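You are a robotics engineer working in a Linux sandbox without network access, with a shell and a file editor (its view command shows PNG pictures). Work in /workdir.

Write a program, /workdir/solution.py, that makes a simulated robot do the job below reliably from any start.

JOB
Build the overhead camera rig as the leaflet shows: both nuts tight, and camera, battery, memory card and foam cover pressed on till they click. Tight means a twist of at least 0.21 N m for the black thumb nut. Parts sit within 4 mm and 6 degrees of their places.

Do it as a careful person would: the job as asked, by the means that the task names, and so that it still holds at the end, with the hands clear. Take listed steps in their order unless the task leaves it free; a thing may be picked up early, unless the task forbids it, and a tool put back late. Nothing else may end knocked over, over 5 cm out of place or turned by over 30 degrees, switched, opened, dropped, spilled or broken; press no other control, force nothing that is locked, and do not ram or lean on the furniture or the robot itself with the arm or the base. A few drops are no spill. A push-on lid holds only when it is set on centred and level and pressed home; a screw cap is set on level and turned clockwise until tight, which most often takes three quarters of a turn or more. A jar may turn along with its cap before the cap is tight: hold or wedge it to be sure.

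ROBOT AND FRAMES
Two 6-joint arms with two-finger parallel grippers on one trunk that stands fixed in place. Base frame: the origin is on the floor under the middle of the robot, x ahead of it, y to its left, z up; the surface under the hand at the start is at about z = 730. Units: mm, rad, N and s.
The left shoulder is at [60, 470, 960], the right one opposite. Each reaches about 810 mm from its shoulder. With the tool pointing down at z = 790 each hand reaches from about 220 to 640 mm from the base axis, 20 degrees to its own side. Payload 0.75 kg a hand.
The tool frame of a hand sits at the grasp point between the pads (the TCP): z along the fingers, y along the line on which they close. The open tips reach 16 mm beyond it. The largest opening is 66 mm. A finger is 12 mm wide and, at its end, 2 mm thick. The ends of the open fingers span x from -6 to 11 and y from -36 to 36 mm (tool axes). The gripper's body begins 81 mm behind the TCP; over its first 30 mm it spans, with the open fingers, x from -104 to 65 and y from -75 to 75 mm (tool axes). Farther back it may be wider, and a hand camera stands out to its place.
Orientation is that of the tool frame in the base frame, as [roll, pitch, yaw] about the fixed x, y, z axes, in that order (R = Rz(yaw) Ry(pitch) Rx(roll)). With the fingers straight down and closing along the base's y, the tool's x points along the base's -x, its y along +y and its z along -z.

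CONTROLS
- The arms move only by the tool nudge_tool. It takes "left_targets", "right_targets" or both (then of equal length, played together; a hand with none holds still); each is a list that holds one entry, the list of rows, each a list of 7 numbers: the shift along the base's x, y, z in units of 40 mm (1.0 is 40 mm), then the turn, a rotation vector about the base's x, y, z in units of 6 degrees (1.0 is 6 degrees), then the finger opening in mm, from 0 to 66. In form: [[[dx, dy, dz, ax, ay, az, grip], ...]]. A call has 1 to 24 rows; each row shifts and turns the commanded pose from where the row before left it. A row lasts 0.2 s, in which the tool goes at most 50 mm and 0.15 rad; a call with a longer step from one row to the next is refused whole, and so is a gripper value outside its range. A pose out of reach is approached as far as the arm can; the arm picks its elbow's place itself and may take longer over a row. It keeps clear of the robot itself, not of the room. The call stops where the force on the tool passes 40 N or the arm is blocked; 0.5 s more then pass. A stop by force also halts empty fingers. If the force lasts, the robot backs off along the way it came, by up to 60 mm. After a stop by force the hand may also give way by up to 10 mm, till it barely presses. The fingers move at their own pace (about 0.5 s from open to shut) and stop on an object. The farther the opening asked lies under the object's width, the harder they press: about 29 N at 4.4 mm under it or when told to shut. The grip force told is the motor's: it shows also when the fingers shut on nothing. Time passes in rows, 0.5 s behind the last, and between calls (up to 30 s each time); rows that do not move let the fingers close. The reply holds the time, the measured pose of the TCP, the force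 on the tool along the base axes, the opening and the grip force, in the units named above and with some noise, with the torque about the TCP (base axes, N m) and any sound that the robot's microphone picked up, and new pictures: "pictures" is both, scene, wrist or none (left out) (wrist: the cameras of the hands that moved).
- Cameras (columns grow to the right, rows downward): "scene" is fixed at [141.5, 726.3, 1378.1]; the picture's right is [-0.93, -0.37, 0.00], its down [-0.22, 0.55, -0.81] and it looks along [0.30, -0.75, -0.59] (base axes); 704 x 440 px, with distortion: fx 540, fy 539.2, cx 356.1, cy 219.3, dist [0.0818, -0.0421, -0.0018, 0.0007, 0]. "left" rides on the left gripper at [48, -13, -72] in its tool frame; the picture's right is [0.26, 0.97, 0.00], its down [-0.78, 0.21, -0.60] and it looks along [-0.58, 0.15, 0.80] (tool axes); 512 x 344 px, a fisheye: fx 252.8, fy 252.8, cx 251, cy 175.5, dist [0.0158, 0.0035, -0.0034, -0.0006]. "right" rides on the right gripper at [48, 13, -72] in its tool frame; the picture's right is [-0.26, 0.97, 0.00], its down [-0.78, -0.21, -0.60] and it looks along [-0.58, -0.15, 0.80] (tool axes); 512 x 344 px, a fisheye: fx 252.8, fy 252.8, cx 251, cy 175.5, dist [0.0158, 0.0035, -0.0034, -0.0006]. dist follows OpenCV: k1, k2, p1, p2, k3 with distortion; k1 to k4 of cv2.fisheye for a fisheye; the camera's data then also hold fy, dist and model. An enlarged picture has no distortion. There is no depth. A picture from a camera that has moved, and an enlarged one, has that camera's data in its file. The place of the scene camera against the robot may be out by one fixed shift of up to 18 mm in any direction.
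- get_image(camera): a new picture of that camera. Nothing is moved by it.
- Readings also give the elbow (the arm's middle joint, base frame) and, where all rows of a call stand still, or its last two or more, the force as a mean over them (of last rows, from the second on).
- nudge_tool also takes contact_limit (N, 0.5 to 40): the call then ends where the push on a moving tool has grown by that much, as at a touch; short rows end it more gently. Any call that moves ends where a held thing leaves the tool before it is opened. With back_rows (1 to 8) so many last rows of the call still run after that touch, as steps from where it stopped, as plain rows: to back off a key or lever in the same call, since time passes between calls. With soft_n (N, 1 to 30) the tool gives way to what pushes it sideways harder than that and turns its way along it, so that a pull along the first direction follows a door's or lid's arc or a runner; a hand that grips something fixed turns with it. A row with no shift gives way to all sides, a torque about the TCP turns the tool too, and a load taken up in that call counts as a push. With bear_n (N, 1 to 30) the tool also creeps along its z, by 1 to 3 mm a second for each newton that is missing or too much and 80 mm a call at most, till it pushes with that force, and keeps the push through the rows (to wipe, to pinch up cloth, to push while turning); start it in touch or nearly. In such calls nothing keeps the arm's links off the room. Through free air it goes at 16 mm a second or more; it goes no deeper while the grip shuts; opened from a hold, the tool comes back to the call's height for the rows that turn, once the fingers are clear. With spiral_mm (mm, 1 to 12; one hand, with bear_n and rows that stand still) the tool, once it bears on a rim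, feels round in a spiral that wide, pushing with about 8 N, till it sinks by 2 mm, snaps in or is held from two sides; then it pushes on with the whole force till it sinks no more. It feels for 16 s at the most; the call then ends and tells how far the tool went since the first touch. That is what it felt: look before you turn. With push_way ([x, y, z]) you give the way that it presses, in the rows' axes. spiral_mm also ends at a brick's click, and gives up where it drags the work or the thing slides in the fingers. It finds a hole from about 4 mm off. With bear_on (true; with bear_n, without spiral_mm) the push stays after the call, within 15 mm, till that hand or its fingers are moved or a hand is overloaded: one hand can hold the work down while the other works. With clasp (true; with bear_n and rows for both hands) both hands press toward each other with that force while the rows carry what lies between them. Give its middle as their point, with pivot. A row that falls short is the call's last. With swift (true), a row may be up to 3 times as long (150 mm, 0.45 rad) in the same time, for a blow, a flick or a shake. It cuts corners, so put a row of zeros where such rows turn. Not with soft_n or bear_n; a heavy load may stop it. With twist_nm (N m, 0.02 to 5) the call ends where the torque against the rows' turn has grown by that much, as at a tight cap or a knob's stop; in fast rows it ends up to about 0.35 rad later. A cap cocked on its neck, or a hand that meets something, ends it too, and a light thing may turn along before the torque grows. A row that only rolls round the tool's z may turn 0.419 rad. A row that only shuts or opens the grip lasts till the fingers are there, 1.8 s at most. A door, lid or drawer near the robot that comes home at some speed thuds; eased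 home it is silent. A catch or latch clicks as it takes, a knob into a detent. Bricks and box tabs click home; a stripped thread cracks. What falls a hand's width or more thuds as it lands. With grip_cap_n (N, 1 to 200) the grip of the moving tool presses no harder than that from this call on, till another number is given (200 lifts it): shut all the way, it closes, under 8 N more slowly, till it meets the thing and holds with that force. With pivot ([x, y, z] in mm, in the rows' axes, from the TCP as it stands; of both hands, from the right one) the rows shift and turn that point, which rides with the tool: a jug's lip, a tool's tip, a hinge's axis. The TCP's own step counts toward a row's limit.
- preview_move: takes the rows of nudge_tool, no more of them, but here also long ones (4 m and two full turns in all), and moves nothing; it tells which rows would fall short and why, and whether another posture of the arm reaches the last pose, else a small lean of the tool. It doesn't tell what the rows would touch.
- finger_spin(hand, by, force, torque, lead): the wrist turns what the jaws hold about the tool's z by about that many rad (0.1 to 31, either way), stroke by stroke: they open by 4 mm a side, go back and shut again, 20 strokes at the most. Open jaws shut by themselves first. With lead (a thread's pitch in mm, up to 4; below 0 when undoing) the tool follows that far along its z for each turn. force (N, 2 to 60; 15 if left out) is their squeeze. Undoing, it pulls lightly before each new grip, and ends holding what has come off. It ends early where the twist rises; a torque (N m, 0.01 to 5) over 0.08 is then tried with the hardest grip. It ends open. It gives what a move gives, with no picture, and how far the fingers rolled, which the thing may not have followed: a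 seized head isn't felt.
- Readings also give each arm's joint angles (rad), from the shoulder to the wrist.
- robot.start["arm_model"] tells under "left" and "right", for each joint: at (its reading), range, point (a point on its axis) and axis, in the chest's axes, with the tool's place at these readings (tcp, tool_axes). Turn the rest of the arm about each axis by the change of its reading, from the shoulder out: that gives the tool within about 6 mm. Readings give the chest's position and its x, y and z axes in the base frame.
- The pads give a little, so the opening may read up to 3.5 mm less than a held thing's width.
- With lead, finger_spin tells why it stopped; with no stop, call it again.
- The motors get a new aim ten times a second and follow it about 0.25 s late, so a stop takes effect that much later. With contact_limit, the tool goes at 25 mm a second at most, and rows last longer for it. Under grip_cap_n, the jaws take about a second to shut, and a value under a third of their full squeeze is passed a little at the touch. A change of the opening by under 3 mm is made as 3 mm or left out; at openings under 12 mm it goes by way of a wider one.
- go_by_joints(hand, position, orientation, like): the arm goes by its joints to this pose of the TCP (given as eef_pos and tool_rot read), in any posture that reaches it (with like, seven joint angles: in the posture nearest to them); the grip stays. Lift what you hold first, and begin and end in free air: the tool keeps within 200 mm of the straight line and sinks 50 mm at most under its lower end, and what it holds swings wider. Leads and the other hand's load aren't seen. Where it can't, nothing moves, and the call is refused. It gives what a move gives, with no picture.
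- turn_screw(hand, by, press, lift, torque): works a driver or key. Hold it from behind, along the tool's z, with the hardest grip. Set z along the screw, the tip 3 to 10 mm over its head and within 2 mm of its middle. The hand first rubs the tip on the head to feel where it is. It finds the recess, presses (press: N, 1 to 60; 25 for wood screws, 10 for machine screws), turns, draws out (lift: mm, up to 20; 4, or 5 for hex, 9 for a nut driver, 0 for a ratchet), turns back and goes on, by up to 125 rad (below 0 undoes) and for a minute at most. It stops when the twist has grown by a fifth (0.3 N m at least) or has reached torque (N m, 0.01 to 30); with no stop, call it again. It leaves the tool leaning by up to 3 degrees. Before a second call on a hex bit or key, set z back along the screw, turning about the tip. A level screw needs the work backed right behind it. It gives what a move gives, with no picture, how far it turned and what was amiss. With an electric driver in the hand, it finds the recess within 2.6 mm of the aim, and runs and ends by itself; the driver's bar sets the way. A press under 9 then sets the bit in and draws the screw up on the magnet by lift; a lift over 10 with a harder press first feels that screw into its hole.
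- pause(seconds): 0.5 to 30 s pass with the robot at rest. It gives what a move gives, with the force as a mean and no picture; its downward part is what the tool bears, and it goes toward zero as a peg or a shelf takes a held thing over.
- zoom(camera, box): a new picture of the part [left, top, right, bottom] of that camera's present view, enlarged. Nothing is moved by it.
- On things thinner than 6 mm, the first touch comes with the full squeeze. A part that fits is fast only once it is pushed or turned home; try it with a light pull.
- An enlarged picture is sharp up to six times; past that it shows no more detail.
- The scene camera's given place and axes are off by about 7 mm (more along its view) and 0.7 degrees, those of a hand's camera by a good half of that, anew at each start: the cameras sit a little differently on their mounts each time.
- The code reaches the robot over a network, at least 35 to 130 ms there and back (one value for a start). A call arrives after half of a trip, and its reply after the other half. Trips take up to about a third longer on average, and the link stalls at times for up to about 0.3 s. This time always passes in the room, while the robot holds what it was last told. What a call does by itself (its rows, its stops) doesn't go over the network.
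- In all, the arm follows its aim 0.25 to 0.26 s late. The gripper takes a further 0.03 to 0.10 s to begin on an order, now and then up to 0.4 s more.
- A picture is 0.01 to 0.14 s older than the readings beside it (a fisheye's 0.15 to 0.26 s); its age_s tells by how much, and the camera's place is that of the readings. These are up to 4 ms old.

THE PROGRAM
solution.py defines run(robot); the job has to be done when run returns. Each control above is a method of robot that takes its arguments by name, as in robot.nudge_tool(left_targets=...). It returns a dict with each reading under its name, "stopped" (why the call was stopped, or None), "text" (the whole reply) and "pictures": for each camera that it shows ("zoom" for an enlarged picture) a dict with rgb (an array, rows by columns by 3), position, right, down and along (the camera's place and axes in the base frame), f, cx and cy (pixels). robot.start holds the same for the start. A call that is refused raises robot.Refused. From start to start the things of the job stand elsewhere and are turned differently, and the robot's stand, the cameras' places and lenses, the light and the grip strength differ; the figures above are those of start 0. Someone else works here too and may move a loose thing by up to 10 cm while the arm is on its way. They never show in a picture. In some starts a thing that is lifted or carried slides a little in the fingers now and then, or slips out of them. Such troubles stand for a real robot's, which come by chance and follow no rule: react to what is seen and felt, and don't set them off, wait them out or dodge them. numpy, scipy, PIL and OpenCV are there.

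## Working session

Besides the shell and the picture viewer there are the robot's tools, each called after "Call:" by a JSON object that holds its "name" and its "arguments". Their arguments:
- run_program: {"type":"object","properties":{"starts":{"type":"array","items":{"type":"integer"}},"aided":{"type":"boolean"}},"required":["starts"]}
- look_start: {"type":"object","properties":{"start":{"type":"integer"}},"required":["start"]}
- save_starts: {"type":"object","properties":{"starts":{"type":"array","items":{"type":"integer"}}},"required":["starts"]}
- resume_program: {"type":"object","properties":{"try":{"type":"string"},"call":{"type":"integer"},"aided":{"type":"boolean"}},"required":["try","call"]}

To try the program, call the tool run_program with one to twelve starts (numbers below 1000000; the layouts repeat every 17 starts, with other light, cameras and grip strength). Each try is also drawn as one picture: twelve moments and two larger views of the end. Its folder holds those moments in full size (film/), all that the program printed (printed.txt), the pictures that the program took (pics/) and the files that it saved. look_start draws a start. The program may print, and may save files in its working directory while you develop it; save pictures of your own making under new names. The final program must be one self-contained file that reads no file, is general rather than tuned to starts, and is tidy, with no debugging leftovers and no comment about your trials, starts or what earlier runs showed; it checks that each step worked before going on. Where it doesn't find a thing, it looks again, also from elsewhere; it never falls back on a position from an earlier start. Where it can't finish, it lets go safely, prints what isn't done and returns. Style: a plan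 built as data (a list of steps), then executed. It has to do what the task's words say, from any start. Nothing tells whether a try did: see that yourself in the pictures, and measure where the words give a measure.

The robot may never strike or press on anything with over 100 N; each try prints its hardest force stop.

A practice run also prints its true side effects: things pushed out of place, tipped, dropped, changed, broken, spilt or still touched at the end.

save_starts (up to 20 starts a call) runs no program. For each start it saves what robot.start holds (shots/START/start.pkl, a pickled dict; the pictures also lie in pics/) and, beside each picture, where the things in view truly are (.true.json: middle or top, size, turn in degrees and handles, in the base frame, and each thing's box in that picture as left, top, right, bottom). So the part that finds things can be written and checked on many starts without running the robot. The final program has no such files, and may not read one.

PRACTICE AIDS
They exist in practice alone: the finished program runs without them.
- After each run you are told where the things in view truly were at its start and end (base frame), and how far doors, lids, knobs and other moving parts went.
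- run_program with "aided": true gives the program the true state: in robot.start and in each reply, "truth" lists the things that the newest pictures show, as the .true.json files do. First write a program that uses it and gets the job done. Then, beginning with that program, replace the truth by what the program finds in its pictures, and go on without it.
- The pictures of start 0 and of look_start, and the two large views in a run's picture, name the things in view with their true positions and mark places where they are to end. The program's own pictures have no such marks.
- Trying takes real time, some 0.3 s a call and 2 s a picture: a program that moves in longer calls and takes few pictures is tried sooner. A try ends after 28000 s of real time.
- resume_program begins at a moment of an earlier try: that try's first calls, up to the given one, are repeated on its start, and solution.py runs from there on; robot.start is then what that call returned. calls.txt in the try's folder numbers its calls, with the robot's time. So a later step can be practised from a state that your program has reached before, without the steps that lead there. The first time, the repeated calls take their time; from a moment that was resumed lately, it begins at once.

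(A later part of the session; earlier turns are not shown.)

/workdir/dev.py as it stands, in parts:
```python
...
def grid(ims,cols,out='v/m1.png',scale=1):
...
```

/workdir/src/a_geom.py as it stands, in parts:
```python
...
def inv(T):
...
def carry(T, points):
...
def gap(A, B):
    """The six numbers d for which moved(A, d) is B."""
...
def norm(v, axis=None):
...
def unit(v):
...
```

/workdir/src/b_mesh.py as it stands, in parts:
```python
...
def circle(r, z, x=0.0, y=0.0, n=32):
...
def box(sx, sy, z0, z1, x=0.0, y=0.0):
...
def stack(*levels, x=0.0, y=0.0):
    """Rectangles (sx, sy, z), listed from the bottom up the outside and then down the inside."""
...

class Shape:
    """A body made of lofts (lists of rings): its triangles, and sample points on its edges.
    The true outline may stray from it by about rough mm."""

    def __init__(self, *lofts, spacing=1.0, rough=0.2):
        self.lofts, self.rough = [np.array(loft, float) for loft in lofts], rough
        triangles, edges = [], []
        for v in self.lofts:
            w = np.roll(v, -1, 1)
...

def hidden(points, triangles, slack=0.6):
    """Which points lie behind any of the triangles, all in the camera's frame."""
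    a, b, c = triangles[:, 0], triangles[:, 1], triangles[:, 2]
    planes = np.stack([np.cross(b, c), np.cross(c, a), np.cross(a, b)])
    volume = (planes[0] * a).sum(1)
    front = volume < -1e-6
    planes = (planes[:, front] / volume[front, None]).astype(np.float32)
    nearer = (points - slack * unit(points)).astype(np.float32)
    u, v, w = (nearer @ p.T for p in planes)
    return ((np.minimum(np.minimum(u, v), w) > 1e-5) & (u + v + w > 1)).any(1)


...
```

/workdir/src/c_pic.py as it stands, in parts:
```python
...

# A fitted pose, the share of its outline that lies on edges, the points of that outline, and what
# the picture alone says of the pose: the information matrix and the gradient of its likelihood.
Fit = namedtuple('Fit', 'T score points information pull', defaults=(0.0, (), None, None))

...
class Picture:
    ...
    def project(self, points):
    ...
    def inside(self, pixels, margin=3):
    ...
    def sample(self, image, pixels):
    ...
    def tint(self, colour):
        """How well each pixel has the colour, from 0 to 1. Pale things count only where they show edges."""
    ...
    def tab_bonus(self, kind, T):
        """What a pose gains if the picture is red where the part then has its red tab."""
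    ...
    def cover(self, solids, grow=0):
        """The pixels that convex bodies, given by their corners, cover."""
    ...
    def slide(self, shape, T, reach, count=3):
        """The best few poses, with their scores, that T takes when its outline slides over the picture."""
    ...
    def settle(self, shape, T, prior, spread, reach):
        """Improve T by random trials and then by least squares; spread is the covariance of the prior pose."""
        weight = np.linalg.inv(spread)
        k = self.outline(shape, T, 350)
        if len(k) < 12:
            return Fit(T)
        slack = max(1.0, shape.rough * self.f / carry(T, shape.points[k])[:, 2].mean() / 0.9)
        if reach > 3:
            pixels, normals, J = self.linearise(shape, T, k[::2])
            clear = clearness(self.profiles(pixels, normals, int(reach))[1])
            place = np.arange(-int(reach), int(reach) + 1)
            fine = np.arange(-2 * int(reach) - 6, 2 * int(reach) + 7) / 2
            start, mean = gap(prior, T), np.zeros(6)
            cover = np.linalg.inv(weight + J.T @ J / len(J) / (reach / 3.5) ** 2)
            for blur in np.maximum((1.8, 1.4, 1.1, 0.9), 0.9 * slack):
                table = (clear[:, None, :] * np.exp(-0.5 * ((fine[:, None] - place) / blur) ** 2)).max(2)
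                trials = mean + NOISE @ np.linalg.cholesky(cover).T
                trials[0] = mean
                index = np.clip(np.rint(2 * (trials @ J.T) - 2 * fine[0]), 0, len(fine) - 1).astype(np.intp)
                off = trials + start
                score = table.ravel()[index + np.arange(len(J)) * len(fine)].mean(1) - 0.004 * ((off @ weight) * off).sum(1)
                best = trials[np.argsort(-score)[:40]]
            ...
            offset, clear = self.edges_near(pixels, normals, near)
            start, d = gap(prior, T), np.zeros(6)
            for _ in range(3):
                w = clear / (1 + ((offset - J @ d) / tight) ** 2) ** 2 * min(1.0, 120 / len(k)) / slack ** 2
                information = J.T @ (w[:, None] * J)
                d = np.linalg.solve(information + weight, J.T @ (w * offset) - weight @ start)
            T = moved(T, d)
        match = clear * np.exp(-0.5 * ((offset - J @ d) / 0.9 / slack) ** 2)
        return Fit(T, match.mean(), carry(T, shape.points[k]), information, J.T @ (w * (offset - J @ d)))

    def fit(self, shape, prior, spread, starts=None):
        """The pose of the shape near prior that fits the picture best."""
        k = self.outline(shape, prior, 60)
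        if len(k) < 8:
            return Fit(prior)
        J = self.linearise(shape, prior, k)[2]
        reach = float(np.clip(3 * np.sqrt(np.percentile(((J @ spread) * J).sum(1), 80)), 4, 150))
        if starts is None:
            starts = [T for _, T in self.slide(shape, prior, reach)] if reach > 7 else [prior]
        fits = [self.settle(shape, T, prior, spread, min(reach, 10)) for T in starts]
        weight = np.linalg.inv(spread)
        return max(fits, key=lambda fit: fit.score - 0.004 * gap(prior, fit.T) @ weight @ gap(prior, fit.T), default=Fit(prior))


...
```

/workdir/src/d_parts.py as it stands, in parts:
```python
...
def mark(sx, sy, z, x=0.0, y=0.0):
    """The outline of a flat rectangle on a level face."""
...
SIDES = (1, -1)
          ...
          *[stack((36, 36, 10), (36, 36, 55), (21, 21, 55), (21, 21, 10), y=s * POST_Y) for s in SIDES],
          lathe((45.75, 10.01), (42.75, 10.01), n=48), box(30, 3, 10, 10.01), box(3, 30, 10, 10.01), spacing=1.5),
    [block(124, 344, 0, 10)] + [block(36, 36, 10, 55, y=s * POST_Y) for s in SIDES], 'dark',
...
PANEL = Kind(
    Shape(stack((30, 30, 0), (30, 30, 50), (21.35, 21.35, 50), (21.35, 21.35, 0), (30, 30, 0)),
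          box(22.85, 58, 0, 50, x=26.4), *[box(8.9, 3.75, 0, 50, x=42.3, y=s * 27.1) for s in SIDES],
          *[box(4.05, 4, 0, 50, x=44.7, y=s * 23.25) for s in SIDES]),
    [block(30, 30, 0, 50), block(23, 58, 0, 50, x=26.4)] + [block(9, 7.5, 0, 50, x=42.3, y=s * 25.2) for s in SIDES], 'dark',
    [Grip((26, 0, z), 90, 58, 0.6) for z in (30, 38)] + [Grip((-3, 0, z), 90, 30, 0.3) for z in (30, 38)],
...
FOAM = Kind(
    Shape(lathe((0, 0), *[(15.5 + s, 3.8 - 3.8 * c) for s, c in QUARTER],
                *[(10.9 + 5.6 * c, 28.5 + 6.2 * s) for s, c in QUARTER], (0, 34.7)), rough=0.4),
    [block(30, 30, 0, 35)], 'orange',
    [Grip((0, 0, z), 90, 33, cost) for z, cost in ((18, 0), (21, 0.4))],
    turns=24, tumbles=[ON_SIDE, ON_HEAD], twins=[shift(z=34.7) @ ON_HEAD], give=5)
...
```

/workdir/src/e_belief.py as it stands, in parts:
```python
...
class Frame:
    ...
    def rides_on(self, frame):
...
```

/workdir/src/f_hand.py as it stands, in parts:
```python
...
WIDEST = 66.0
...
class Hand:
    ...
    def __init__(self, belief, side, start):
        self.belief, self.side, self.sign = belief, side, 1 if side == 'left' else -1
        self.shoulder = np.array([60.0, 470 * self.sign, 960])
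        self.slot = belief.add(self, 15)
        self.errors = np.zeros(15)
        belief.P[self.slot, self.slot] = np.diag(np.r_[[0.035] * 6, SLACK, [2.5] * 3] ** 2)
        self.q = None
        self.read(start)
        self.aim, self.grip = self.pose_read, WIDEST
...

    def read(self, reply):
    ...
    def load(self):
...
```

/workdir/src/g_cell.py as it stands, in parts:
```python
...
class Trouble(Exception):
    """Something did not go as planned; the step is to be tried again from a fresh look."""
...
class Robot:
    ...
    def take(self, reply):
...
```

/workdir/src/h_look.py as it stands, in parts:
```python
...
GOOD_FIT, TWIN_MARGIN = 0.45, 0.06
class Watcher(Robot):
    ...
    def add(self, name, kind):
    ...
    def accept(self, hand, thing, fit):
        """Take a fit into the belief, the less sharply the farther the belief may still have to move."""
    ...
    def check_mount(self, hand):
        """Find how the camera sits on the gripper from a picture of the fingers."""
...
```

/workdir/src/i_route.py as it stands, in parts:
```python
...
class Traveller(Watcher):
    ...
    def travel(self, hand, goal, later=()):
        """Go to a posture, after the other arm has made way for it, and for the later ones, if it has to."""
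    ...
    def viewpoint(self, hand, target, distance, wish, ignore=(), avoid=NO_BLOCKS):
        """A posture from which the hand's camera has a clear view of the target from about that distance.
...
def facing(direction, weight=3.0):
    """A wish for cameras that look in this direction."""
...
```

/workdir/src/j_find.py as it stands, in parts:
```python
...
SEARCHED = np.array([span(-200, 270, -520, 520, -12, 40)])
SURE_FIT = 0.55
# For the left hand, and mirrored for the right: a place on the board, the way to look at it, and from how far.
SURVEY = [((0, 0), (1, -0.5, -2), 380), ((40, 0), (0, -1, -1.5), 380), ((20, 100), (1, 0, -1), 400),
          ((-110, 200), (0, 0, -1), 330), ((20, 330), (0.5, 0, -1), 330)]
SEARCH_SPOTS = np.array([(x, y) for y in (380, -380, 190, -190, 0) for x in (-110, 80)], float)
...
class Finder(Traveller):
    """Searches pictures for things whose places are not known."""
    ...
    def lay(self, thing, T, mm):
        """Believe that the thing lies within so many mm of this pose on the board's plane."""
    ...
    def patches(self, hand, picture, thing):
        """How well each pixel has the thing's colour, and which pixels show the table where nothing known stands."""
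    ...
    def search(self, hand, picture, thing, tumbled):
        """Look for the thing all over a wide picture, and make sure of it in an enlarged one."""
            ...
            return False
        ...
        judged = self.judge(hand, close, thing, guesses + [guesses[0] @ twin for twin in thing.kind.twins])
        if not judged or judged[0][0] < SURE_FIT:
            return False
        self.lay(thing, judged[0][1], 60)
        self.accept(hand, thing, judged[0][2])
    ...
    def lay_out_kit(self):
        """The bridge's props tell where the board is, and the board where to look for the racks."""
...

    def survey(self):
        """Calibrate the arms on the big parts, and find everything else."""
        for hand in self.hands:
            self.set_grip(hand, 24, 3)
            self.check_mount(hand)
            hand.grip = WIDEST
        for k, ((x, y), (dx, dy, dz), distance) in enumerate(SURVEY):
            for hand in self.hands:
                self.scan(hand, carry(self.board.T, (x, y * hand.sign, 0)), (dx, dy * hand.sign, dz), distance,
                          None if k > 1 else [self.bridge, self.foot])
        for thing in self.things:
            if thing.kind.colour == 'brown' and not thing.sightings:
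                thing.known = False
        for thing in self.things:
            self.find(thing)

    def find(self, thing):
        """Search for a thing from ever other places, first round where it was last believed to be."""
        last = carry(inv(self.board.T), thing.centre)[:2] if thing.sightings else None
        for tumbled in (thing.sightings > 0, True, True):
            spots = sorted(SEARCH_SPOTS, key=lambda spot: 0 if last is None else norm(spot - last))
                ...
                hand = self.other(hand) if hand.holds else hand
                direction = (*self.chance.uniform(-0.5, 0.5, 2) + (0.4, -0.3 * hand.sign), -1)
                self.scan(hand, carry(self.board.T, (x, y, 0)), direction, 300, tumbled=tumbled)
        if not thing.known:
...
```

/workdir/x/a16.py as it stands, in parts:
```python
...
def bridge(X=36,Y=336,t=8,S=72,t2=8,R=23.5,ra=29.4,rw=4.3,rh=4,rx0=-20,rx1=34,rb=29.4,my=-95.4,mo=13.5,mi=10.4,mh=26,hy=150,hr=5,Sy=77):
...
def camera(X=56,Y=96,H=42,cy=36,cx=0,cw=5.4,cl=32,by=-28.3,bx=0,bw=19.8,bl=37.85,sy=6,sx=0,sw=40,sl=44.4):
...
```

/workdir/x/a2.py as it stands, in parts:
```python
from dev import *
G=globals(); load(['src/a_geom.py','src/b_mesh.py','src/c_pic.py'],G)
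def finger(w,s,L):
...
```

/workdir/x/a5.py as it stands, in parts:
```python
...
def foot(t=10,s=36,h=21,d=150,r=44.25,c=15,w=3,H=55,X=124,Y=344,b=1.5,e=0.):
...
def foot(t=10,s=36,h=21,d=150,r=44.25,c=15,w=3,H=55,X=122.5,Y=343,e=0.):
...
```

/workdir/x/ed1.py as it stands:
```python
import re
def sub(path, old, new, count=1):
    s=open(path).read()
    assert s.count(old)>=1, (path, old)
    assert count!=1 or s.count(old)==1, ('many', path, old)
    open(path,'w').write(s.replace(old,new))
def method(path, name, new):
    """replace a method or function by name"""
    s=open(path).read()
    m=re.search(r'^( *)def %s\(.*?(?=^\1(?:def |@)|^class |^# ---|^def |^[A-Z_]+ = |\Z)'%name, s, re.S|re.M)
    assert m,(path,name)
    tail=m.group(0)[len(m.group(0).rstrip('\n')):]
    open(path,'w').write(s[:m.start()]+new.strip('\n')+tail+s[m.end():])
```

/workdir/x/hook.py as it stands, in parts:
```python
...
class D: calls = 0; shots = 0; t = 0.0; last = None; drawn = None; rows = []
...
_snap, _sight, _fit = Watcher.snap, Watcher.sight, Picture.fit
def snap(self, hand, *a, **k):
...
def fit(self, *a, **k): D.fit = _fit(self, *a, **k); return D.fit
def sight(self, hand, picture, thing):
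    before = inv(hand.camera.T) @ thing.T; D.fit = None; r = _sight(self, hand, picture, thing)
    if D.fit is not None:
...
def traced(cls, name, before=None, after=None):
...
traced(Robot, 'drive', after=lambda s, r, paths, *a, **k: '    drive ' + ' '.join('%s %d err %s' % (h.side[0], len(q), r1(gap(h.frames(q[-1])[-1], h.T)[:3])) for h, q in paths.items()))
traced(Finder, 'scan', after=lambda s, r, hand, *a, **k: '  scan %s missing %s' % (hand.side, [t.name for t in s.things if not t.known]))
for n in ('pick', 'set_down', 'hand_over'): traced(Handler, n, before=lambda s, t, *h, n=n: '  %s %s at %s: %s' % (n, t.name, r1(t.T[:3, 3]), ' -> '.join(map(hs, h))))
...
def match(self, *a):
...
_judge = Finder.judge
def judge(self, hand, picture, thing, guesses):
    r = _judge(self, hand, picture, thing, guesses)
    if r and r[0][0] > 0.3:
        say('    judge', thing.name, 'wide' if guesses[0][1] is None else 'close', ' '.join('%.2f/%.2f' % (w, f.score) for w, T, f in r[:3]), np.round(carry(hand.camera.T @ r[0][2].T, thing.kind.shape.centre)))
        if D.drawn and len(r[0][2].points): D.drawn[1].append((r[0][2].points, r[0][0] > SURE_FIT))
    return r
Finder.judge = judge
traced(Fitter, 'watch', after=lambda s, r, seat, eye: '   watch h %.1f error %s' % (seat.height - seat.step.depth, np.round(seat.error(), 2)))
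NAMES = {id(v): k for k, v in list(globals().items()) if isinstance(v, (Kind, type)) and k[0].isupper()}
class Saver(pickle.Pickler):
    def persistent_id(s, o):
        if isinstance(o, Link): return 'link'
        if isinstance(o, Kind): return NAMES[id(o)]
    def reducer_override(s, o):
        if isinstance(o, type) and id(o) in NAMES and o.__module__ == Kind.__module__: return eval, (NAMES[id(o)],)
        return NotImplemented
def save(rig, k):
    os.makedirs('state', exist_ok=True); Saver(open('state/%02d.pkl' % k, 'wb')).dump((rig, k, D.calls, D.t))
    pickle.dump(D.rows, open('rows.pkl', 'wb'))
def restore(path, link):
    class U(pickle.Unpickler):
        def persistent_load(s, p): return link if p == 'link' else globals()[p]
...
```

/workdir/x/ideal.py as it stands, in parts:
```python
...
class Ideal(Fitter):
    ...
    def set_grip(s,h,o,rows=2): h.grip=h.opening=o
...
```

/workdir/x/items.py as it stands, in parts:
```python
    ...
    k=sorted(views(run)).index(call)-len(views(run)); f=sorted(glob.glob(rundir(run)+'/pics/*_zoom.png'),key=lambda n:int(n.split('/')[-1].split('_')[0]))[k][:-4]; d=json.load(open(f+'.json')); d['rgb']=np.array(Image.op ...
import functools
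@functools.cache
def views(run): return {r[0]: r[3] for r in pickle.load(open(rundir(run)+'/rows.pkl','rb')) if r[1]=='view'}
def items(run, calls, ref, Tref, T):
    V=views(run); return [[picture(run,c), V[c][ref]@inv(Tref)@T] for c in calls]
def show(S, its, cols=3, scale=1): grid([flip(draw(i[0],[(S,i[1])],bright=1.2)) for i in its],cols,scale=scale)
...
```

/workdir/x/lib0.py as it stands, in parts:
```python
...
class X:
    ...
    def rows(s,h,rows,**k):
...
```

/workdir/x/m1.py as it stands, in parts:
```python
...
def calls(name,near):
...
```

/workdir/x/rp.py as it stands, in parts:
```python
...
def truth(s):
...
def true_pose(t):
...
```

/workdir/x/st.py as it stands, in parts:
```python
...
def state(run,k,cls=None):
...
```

```bash
cd /workdir && cat > x/cal.py <<'E'
"""replay of the survey's wide pictures of a run; zooms are cut from the wide picture unless a logged one covers the box"""
exec(open('x/st.py').read())
def view_of(d,n):
    v=json.load(open('%s/pics/%03d_zoom.json'%(d,n))); v['rgb']=cv2.imread('%s/pics/%03d_zoom.png'%(d,n))[...,::-1].copy(); return v
class Replay:
    Refused=KeyError
    def __init__(s,d,cls):
        s.d=d; s.w=state(d,0,cls); s.w.robot=s; s.R=pickle.load(open(d+'/rows.pkl','rb'))
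    def zoom(s,camera,box):
        h=getattr(s.w,camera); f,m,_=h.optics; b=np.array(box,float)
        if b[2]-b[0]>=339 or s.n<5: return {'pictures':{'zoom':view_of(s.d,s.n)}}
        c=np.array([[b[0],b[1]],[b[2],b[3]],[b[0],b[3]],[b[2],b[1]]])-m; r=norm(c,1)[:,None]; xy=np.tan(r/f)*c/r
        best=view_of(s.d,s.n)
        for n in s.more:
            v=view_of(s.d,n); p=xy*v['f']+(v['cx'],v['cy'])
            if norm((p.min(0)+p.max(0))/2-256)<70 and np.ptp(p,axis=0).max()<680: best=v
        return {'pictures':{'zoom':best}}
    def wides(s,last=999):
        """yields (call, hand) standing at each first picture after a move"""
        fresh=False; rows=[r for r in s.R if r[1] not in('lag',)]
        for i,r in enumerate(rows):
            if r[0]>last: return
            if r[1]!='view': s.w.take(dict(r[3],text='')); fresh=True; continue
            if not fresh: continue
            fresh=False; s.n=r[0]; h=getattr(s.w,r[2]); s.more=[]
            for q in rows[i+1:]:
                if q[1]!='view': break
                s.more.append(q[0])
            if s.n<5: s.w.check_mount(h)
            else: yield s.n,h
DIRS=sorted(glob.glob('runs/044_start*'))
E
cat > x/t_cal.py <<'E'
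exec(open('x/cal.py').read())
for d in DIRS[int(sys.argv[1])::2]:
    rp=Replay(d,Fitter); w=rp.w; out=[]; t0=time.process_time()
    for k,(n,h) in enumerate(rp.wides()):
        if k>3: break
        pic=w.snap(h); o=[]
        for t in (w.bridge,w.foot):
            if t.known:
                f=w.match(h,pic,t); o.append('%s%.2f'%(t.name[0],f.score if f else -1))
                if f and f.score>.66: w.accept(h,t,f)
            elif w.surveyed or t is w.bridge:
                ok=w.search(h,pic,t,False); f=w.match(h,pic,t) if ok else None; o.append('%s?%.2f'%(t.name[0],f.score if f else -1))
                if ok and not w.surveyed: w.lay_out_kit()
        out.append(h.side[0]+' '+' '.join(o))
    sys.stdout.write('%s %s  %.0fs\n'%(d[-3:],' | '.join(out),time.process_time()-t0))
E
(./py x/t_cal.py 0 > v/a.txt 2>&1 & ./py x/t_cal.py 1 > v/b.txt 2>&1; wait; cat v/a.txt v/b.txt | sort | cut -c1-200)
```

```text
           ~~~~~~~~~~~~~~~^^^^^^^^^^^^^^^^^^^^^^^^^^^^^^^^^^^^^^^^^^^^^^^^^^^^^^^^^^^^
           ~~~~~~~~~~~~~~~^^^^^^^^^^^^^^^^^^^^^^^^^^^^^^^^^^^^^^^^^^^^^^^^^^^^^^^^^^^^
    pic=w.snap(h); o=[]
    pic=w.snap(h); o=[]
    view = self.robot.zoom(camera=hand.side, box=[left, top, left + size, top + size])['pictures']['zoom']
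    view = self.robot.zoom(camera=hand.side, box=[left, top, left + size, top + size])['pictures']['zoom']
  File "/workdir/x/t_cal.py", line 6, in <module>
  File "/workdir/x/t_cal.py", line 6, in <module>
  File "<string>", line 11, in zoom
  File "<string>", line 11, in zoom
  File "<string>", line 4, in view_of
  File "<string>", line 4, in view_of
  File "src/h_look.py", line 23, in snap
  File "src/h_look.py", line 23, in snap
FileNotFoundError: [Errno 2] No such file or directory: 'runs/044_start100/pics/007_zoom.json'
FileNotFoundError: [Errno 2] No such file or directory: 'runs/044_start101/pics/007_zoom.json'
Traceback (most recent call last):
Traceback (most recent call last):
```

```bash
cd /workdir && for s in 100 101 107; do ls runs/044_start$s/pics | wc -l; ls runs/044_start$s/pics | grep png | head -14 | tr '\n' ' '; ls runs/044_start$s/pics | grep png | tail -2; done; grep -c zoom runs/044_start100/calls.txt;  grep zoom runs/044_start107/calls.txt | head -14 | cut -d' ' -f1 | tr '\n' ' '
```

```text
692
000_left.png 000_right.png 000_scene.png 002_zoom.png 004_zoom.png 008_zoom.png 009_zoom.png 010_zoom.png 013_zoom.png 016_zoom.png 018_zoom.png 021_zoom.png 022_zoom.png 023_zoom.png 996_zoom.png
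999_zoom.png
196
000_left.png 000_right.png 000_scene.png 002_zoom.png 004_zoom.png 008_zoom.png 009_zoom.png 010_zoom.png 013_zoom.png 016_zoom.png 019_zoom.png 021_zoom.png 022_zoom.png 024_zoom.png 225_zoom.png
226_zoom.png
128
000_left.png 000_right.png 000_scene.png 002_zoom.png 004_zoom.png 008_zoom.png 009_zoom.png 010_zoom.png 013_zoom.png 014_zoom.png 018_zoom.png 020_zoom.png 023_zoom.png 024_zoom.png 126_zoom.png
129_zoom.png
343
2 4 7 8 9 12 13 15 17 19 20 21 23 24 
```

```bash
cd /workdir && ./py - <<'E'
s=open('x/cal.py').read()
s=s.replace('''def view_of(d,n):
    v=json.load(open('%s/pics/%03d_zoom.json'%(d,n))); v['rgb']=cv2.imread('%s/pics/%03d_zoom.png'%(d,n))[...,::-1].copy(); return v''','''import functools
@functools.cache
def files(d): return dict(zip([int(l.split()[0]) for l in open(d+'/calls.txt') if l.split()[-1]=='zoom'],sorted(glob.glob(d+'/pics/*_zoom.png'),key=lambda f:int(f.split('/')[-1].split('_')[0]))))
def view_of(d,n):
    f=files(d)[n]; v=json.load(open(f[:-3]+'json')); v['rgb']=cv2.imread(f)[...,::-1].copy(); return v''')
open('x/cal.py','w').write(s)
E
(./py x/t_cal.py 0 > v/a.txt 2>&1 & ./py x/t_cal.py 1 > v/b.txt 2>&1; wait; cat v/a.txt v/b.txt | sort | cut -c1-200)
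```

```text
100 l b?0.82 f?0.79 | r b0.76 f0.77 | l b0.73 f0.85 | r b0.74 f0.86  2s
101 l b?0.82 f?0.83 | r b0.73 f0.77 | l b0.70 f0.88 | r b0.73 f0.85  2s
102 l b?0.82 f?0.81 | r b0.80 f0.82 | l b0.73 f0.90 | r b0.73 f0.88  2s
103 l b?0.81 f?0.80 | r b0.82 f0.84 | l b0.72 f0.90 | r b0.75 f0.91  3s
104 l b?0.70 f?0.70 | r b0.83 f0.85 | l b0.69 f0.81 | r b0.72 f0.87  2s
105 l b?0.80 f?0.75 | r b0.81 f0.82 | l b0.72 f0.90 | r b0.66 f0.91  2s
106 l b?0.79 f?0.76 | r b0.80 f0.84 | l b0.70 f0.87 | r b0.74 f0.87  2s
107 l b?0.74 f?0.75 | r b0.76 f0.81 | l b0.72 f0.89 | r b0.74 f0.88  2s
108 l b?0.80 f?0.78 | r b0.80 f0.86 | l b0.71 f0.89 | r b0.72 f0.90  2s
109 l b?0.84 f?0.79 | r b0.79 f0.83 | l b0.77 f0.90 | r b0.72 f0.89  2s
110 l b?0.79 f?0.83 | r b0.78 f0.81 | l b0.73 f0.91 | r b0.69 f0.87  2s
111 l b?0.81 f?0.76 | r b0.81 f0.80 | l b0.71 f0.88 | r b0.73 f0.89  2s
```

```bash
cd /workdir && cat > x/ed2.py <<'E'
exec(open('x/ed1.py').read())
sub('src/c_pic.py', '''# A fitted pose, the share of its outline that lies on edges, the points of that outline, and what
# the picture alone says of the pose: the information matrix and the gradient of its likelihood.
Fit = namedtuple('Fit', 'T score points information pull', defaults=(0.0, (), None, None))''',
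'''# A fitted pose, the share of its outline that lies on edges, the points of that outline and how well each does,
# and what the picture alone says of the pose: the information matrix and the gradient of its likelihood.
Fit = namedtuple('Fit', 'T score points matches information pull', defaults=(0.0, (), (), None, None))''')
sub('src/c_pic.py', "carry(T, shape.points[k]), information,", "carry(T, shape.points[k]), match, information,")
sub('src/c_pic.py', '''        weight = np.linalg.inv(spread)
        return max(fits, key=lambda fit: fit.score - 0.004 * gap(prior, fit.T) @ weight @ gap(prior, fit.T), default=Fit(prior))
''', '''        weight = np.linalg.inv(spread)
        fit = max(fits, key=lambda fit: fit.score - 0.004 * gap(prior, fit.T) @ weight @ gap(prior, fit.T), default=Fit(prior))
        return self.polish(shape, fit, prior, spread) if reach > 12 else fit

    def polish(self, shape, fit, prior, spread):
        """Settle a fit again for as long as that makes it clearly better."""
        while True:
            again = self.settle(shape, fit.T, prior, spread, 8)
            if again.score < fit.score + 0.02:
                return fit
            fit = again
''')
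sub('src/c_pic.py', '''def fit(self, shape, prior, spread, starts=None):''', '''def fit(self, shape, prior, spread):''')
sub('src/c_pic.py', '''        if starts is None:
            starts = [T for _, T in self.slide(shape, prior, reach)] if reach > 7 else [prior]
''', '''        starts = [T for _, T in self.slide(shape, prior, reach)] if reach > 7 else [prior]
''')
method('src/j_find.py', 'judge', '''
    def judge(self, hand, picture, thing, guesses):
        """Fit the thing from each guess: how well its edges, its silhouette and its colour agree, the guess and the fit,
        the best first."""
        shape, (tint, free) = thing.kind.shape, self.patches(hand, picture, thing)
        judged = []
        for T, start in guesses:
            self.lay(thing, T, 6)
            prior, spread = inv(hand.camera.T) @ thing.T, self.belief.spread(thing, hand.camera)
            fit = picture.settle(shape, prior if start is None else start, prior, spread, 8)
            fit = picture.polish(shape, fit, prior, spread) if fit.score > 0.35 else fit
            inner = picture.cover(carry(fit.T, shape.triangles))
            near, far = (cv2.dilate(inner.astype(np.uint8), None, iterations=n) > 0 for n in (3, 8))
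            shown = (inner & free).sum() / (inner.sum() + 1) * picture.inside(picture.project(carry(fit.T, shape.points))).mean()
            if shown > 0.6 and len(fit.points):
                rim = picture.sample(cv2.erode(np.float32(inner), None, iterations=2), picture.project(fit.points)) < 0.9
                colour = tint[inner & free].mean() - tint[far & ~near].mean()
                bonus = picture.tab_bonus(thing.kind, fit.T) - TWIN_MARGIN * (T[2, 2] < 0.9)
                judged.append((np.average(fit.matches, weights=1 + 2 * rim) + 0.3 * (colour + shown - 1.7) + bonus, T, fit))
        return sorted(judged, key=lambda entry: -entry[0])
''')
sub('src/j_find.py', '''        if not judged or judged[0][0] < SURE_FIT:
            return False
''', '''        if not judged or judged[0][0] < (SURE_FIT if hand.bearings else CLEAR_FIT):
            return False
''')
sub('src/j_find.py', '''SURE_FIT = 0.55
# For the left hand, and mirrored for the right: a place on the board, the way to look at it, and from how far.
SURVEY = [((0, 0), (1, -0.5, -2), 380), ((40, 0), (0, -1, -1.5), 380), ((20, 100), (1, 0, -1), 400),
          ((-110, 200), (0, 0, -1), 330), ((20, 330), (0.5, 0, -1), 330)]''', '''SURE_FIT, CLEAR_FIT = 0.55, 0.65
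# For the left hand, and mirrored for the right: a place on the board, the way to look at it, and from how far.
BEARINGS = [((0, 0), (1, -0.5, -2), 380), ((40, 0), (0, -1, -1.5), 380), ((-50, 0), (0, 0, -1), 400),
            ((0, 40), (1, 0, -1), 380), ((60, -40), (0.5, -0.5, -1), 420), ((-40, 0), (0.5, 0.3, -1), 340)]
SURVEY = [((20, 100), (1, 0, -1), 400), ((-110, 200), (0, 0, -1), 330), ((20, 330), (0.5, 0, -1), 330)]''')
method('src/j_find.py', 'scan', '''
    def overview(self, hand, spot, direction, distance):
        """A wide picture of a spot on the board, given as for the left hand; None if there is no place to take it from."""
        mirror = np.array([1, hand.sign, 1])
        q = self.viewpoint(hand, carry(self.board.T, (*spot, 0) * mirror), distance, facing(direction * mirror), self.things)
        if q is not None:
            self.travel(hand, q)
            return self.snap(hand)

    def take_bearings(self, hand, *view):
        """Learn how the arm's readings are off from a picture of the bridge and the foot, if they fit it clearly."""
        picture, seen = self.overview(hand, *view), False
        for thing in (self.bridge, self.foot) if picture else ():
            if thing.known:
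                seen |= bool(self.sight(hand, picture, thing, CLEAR_FIT))
            elif thing is self.bridge or self.surveyed:
                seen |= self.search(hand, picture, thing, False)
            if self.bridge.known and not self.surveyed:
                self.lay_out_kit()
        hand.bearings += seen and self.foot.known

    def scan(self, hand, *view, tumbled=False):
        """Take a wide picture of a place: sight the known things in it, and search it for the others."""
        picture, absent = self.overview(hand, *view), set()
        if picture is None:
            return
        for thing in sorted(self.things, key=lambda thing: thing not in (self.bridge, self.foot)):
            if thing.known and not any(thing.rides_on(h) for h in self.hands):
                thing.sightings += bool(self.sight(hand, picture, thing, SURE_FIT))
        for thing in self.things:
            if not (thing.known or thing.kind in absent or self.search(hand, picture, thing, tumbled or thing.kind is FOAM)):
                absent.add(thing.kind)
''')
method('src/j_find.py', 'survey', '''
    def survey(self):
        """Calibrate the arms on the big parts, and find everything else."""
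        for hand in self.hands:
            self.set_grip(hand, 24, 3)
            self.check_mount(hand)
            hand.grip = WIDEST
        for view, hand in itertools.product(BEARINGS, self.hands):
            if hand.bearings < 2:
                self.take_bearings(hand, *view)
        if not all(hand.bearings for hand in self.hands):
            raise Trouble('the bridge and the foot do not show clearly')
        for view, hand in itertools.product(SURVEY, self.hands):
            self.scan(hand, *view)
        for thing in self.things:
            if thing.kind.colour == 'brown' and not thing.sightings:
                thing.known = False
        for thing in self.things:
            self.find(thing)
''')
sub('src/j_find.py', '''                direction = (*self.chance.uniform(-0.5, 0.5, 2) + (0.4, -0.3 * hand.sign), -1)
                self.scan(hand, carry(self.board.T, (x, y, 0)), direction, 300, tumbled=tumbled)''', '''                direction = (*self.chance.uniform(-0.5, 0.5, 2) + (0.4, -0.3), -1)
                self.scan(hand, (x, y * hand.sign), direction, 300, tumbled=tumbled)''')
method('src/h_look.py', 'sight', '''
    def sight(self, hand, picture, thing, enough=GOOD_FIT):
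        """True if the thing is seen near where it is believed to be, False if it is missing, None if it would not show."""
        fit = self.match(hand, picture, thing)
        if fit is not None and fit.score > enough:
            self.accept(hand, thing, fit)
        return fit and bool(fit.score > enough)
''')
sub('src/f_hand.py', '''        self.errors = np.zeros(15)
''', '''        self.errors, self.bearings = np.zeros(15), 0
''')
sub('x/hook.py', '''def sight(self, hand, picture, thing):
    before = inv(hand.camera.T) @ thing.T; D.fit = None; r = _sight(self, hand, picture, thing)''', '''def sight(self, hand, picture, thing, *a):
    before = inv(hand.camera.T) @ thing.T; D.fit = None; r = _sight(self, hand, picture, thing, *a)''')
sub('x/hook.py', '''traced(Finder, 'scan',''', '''traced(Finder, 'take_bearings', after=notes)
traced(Finder, 'scan',''')
E
./py x/ed2.py; cat > x/t_cal.py <<'E'
exec(open('x/cal.py').read())
for d in DIRS[int(sys.argv[1])::2]:
    rp=Replay(d,Fitter); w=rp.w; t0=time.process_time(); TR=[true_pose(t) for t in truth(int(d[-3:])%17)]; good=[]; bad=[]
    for h in w.hands: h.bearings=0
    w.overview=lambda h,*a: w.snap(h)
    def judge(h,pic,t,gs):
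        r=Finder.judge(w,h,pic,t,gs)
        if r and gs[0][1] is not None and h.bearings:
            c=carry(h.camera.T@r[0][2].T,t.kind.shape.centre); ds=[norm(carry(T,k.shape.centre)-c) for k,T in TR if k is t.kind]
            if ds: (good if min(ds)<22 else bad).append('%s%.2f'%(t.name[:3],r[0][0]))
        return r
    w.judge=judge; last=int([l for l in open(d+'/log.txt') if ' scan ' in l][-1].split()[1][1:]); step1=[int(l.split()[1][1:]) for l in open(d+'/log.txt') if 'STEP 1 ' in l]
    for k,(n,h) in enumerate(rp.wides(step1[0] if step1 else last)):
        if k<4: w.take_bearings(h)
        elif k<10 or not all(t.known for t in w.things): w.scan(h,tumbled=k>19)
    sys.stdout.write('%s b%d%d good %s | BAD %s | missing %s %.0fs\n'%(d[-3:],w.left.bearings,w.right.bearings,' '.join(good),' '.join(bad),[t.name for t in w.things if not t.known],time.process_time()-t0))
E
(./py x/t_cal.py 0 > v/a.txt 2>&1 & ./py x/t_cal.py 1 > v/b.txt 2>&1; wait; cat v/a.txt v/b.txt | sort | cut -c1-260)
```

```text
100 b22 good lig0.56 sle0.79 sle0.75 cam0.78 len0.75 nut0.54 lig0.84 nut0.58 nut0.79 | BAD  | missing [] 10s
101 b22 good cam0.38 len0.53 sle0.70 cam0.76 nut0.61 lig0.83 sle0.89 len0.96 nut0.74 lig0.57 | BAD  | missing [] 13s
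102 b22 good lig0.76 lig0.29 sle0.80 sle0.92 cam0.84 lig0.37 len0.76 nut0.69 lig0.66 | BAD nut0.77 | missing [] 13s
103 b22 good cam0.66 lig0.38 sle0.75 sle0.83 len0.69 nut0.74 lig0.75 nut0.75 lig0.60 | BAD nut0.08 | missing [] 11s
104 b22 good lig0.60 len0.61 sle0.84 sle0.78 nut0.60 nut0.70 lig0.53 cam0.90 lig0.50 lig0.70 | BAD  | missing [] 15s
105 b22 good lig0.60 sle0.81 sle0.74 nut0.70 cam0.45 len0.51 nut0.28 lig0.70 cam0.58 len0.84 nut0.75 | BAD lig0.22 | missing [] 13s
106 b22 good lig0.59 len0.67 sle0.77 sle0.33 sle0.76 nut0.78 nut0.84 lig0.56 cam0.93 | BAD lig0.44 | missing [] 13s
107 b12 good sle0.97 sle0.83 nut0.69 cam0.93 nut0.67 lig0.54 len0.81 lig0.59 lig0.54 lig0.56 | BAD nut0.46 | missing [] 14s
108 b22 good sle0.85 cam0.77 len0.64 nut0.77 sle0.97 nut0.69 lig0.55 lig0.48 lig0.75 | BAD  | missing [] 13s
109 b22 good sle0.80 sle0.72 cam0.88 nut0.69 nut0.65 lig0.53 len0.80 lig0.52 lig0.63 lig0.44 lig0.57 | BAD nut0.45 | missing [] 15s
110 b22 good lig0.46 sle0.92 sle0.66 cam0.77 len0.66 nut0.58 nut0.70 lig0.58 lig0.55 | BAD  | missing [] 11s
111 b22 good lig0.77 cam0.85 len0.66 sle0.87 sle0.73 nut0.72 nut0.67 lig0.57 | BAD  | missing [] 11s
```

```bash
cd /workdir && cat > x/t_pan.py <<'E'
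exec(open('x/cal.py').read())
ims=[]
for d in [DIRS[i] for i in (6,9,10)]:
    rp=Replay(d,Fitter); w=rp.w
    for h in w.hands: h.bearings=0
    w.overview=lambda h,*a: w.snap(h)
    def judge(h,pic,t,gs):
        r=Finder.judge(w,h,pic,t,gs)
        if r and gs[0][1] is not None and t.kind is PANEL and r[0][0]>.42 and pic.f>500 and len(ims)<6:
            f=r[0][2]; im=np.ascontiguousarray((255*(pic.rgb[...,::-1]/255.)**.6).astype(np.uint8))
            for (u,v),m in zip(pic.project(f.points),f.matches): cv2.circle(im,(int(round(u)),int(round(v))),1,(0,int(255*m),int(255*(1-m))),-1)
            tint,free=w.patches(h,pic,t); inner=pic.cover(carry(f.T,t.kind.shape.triangles))
            cv2.putText(im,'%.2f/%.2f tint %.2f free %.2f'%(r[0][0],f.score,tint[inner&free].mean(),(inner&free).sum()/inner.sum()),(4,20),0,.7,(255,0,0),2); ims.append(im)
        return r
    w.judge=judge
    for k,(n,h) in enumerate(rp.wides(70)):
        if k<4: w.take_bearings(h)
        elif k<10 or not all(t.known for t in w.things): w.scan(h)
grid(ims,3,scale=.75)
E
./py x/t_pan.py
```

```text
(no output)
```

View /workdir/v/m1.png

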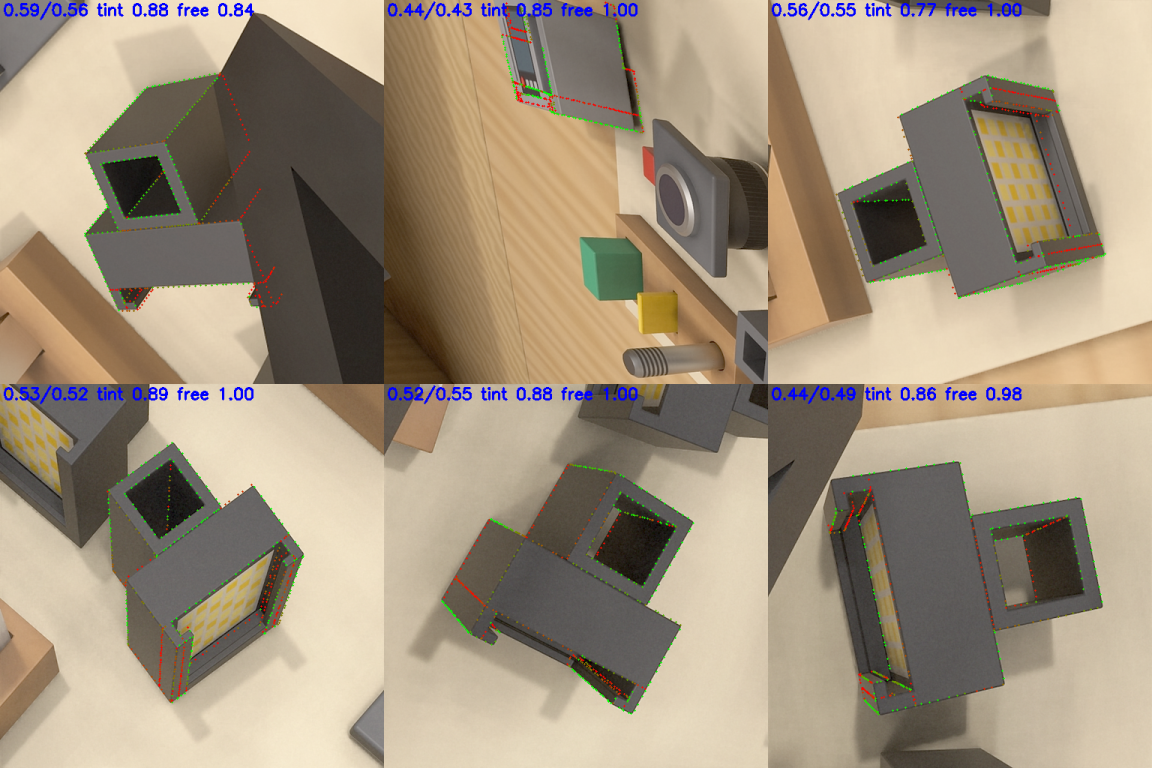

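```bash
cd /workdir && cat > x/ed2.py <<'E'
exec(open('x/ed1.py').read())
s=open('src/b_mesh.py').read()
a=s.index('class Shape:'); b=s.index('def hidden(')
s=s[:a]+'''def loft_parts(v):
    """The triangles of a loft, and its edges: their two ends and the normals of the faces on either side."""
    w = np.roll(v, -1, 1)
    normal = unit(np.cross(w[1:] - v[:-1], v[1:] - w[:-1]))
    closed = np.allclose(v[0], v[-1])
    before = np.concatenate([normal[-1:] if closed else -normal[:1], normal])
    after = np.concatenate([normal, -normal[-1:]])
    triangles = [np.stack(t, 2).reshape(-1, 3, 3) for t in ((v[:-1], w[:-1], w[1:]), (v[:-1], w[1:], v[1:]))]
    edges = [np.stack([v, w, before, after], 2)[:len(v) - closed], np.stack([v[:-1], v[1:], np.roll(normal, 1, 1), normal], 2)]
    return np.concatenate(triangles), np.concatenate([e.reshape(-1, 4, 3) for e in edges])


def edge_samples(edges, spacing, others):
    """Points along the edges, each with its tangent and its two normals; none where one of the other boxes joins flush."""
    length = norm(edges[:, 1] - edges[:, 0], 1)
    count = np.ceil(length / spacing - 0.013).astype(int) * ((length > 0.3) & ((edges[:, 2] * edges[:, 3]).sum(1) < 0.9995))
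    k = np.repeat(np.arange(len(edges)), count)
    along = (np.arange(len(k)) - np.repeat(np.cumsum(count) - count, count) + 0.5) / count[k]
    start, end, a, b = edges[k].swapaxes(0, 1)
    points = start + along[:, None] * (end - start)

    def filled(way):
        probes = points[:, None] + 0.2 * way[:, None]
        return ((probes > others[:, 0]) & (probes < others[:, 1])).all(2).any(1)

    flush = (np.abs((a * b).sum(1)) < 0.1) & (filled(a - b) | filled(b - a)) & ~filled(a + b)
    return np.stack([points, unit(end - start), a, b], 1)[~flush]


class Shape:
    """A body made of lofts (lists of rings): its triangles, and sample points on its edges.
    The true outline may stray from it by about rough mm."""

    def __init__(self, *lofts, spacing=1.0, rough=0.2):
        lofts, self.rough = [np.array(loft, float) for loft in lofts], rough
        triangles, edges = zip(*map(loft_parts, lofts))
        t = np.concatenate(triangles)
        self.triangles = t[norm(np.cross(t[:, 1] - t[:, 0], t[:, 2] - t[:, 0]), 1) > 1e-6]
        boxes = np.array([(v.min((0, 1)), v.max((0, 1)) if v.shape[1] == 4 else v.min((0, 1))) for v in lofts])
        samples = np.concatenate([edge_samples(e, spacing, np.delete(boxes, i, 0)) for i, e in enumerate(edges)])
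        self.points, self.tangent, self.sides = samples[:, 0], samples[:, 1], samples[:, 2:]
        self.sharp = self.sides.prod(1).sum(1) < 0.88
        corners = self.triangles.reshape(-1, 3)
        self.low, self.high = corners.min(0), corners.max(0)
        self.centre = (self.low + self.high) / 2
        self.corners = np.array(list(itertools.product(*zip(self.low, self.high))))


'''+s[b:]
open('src/b_mesh.py','w').write(s)
sub('src/d_parts.py', "box(30, 3, 10, 10.01), box(3, 30, 10, 10.01)", "mark(30, 3, 10), mark(3, 30, 10)")
sub('src/d_parts.py', '''*[box(4.05, 4, 0, 50, x=44.7, y=s * 23.25) for s in SIDES]),''', '''*[box(4.05, 4, 3, 50, x=44.7, y=s * 23.25) for s in SIDES], box(8.9, 50.5, 0, 3, x=42.3), rough=0.3),''')
E
./py x/ed2.py && grep -n 'lofts' src/*.py x/*.py | grep -v b_mesh | cut -c1-80 | head; ./py x/t_pan.py
```

```text
x/ed2.py:34:    """A body made of lofts (lists of rings): its triangles, and sam
x/ed2.py:37:    def __init__(self, *lofts, spacing=1.0, rough=0.2):
x/ed2.py:38:        lofts, self.rough = [np.array(loft, float) for loft in lofts
x/ed2.py:39:        triangles, edges = zip(*map(loft_parts, lofts))
x/ed2.py:42:        boxes = np.array([(v.min((0, 1)), v.max((0, 1)) if v.shape[1
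```

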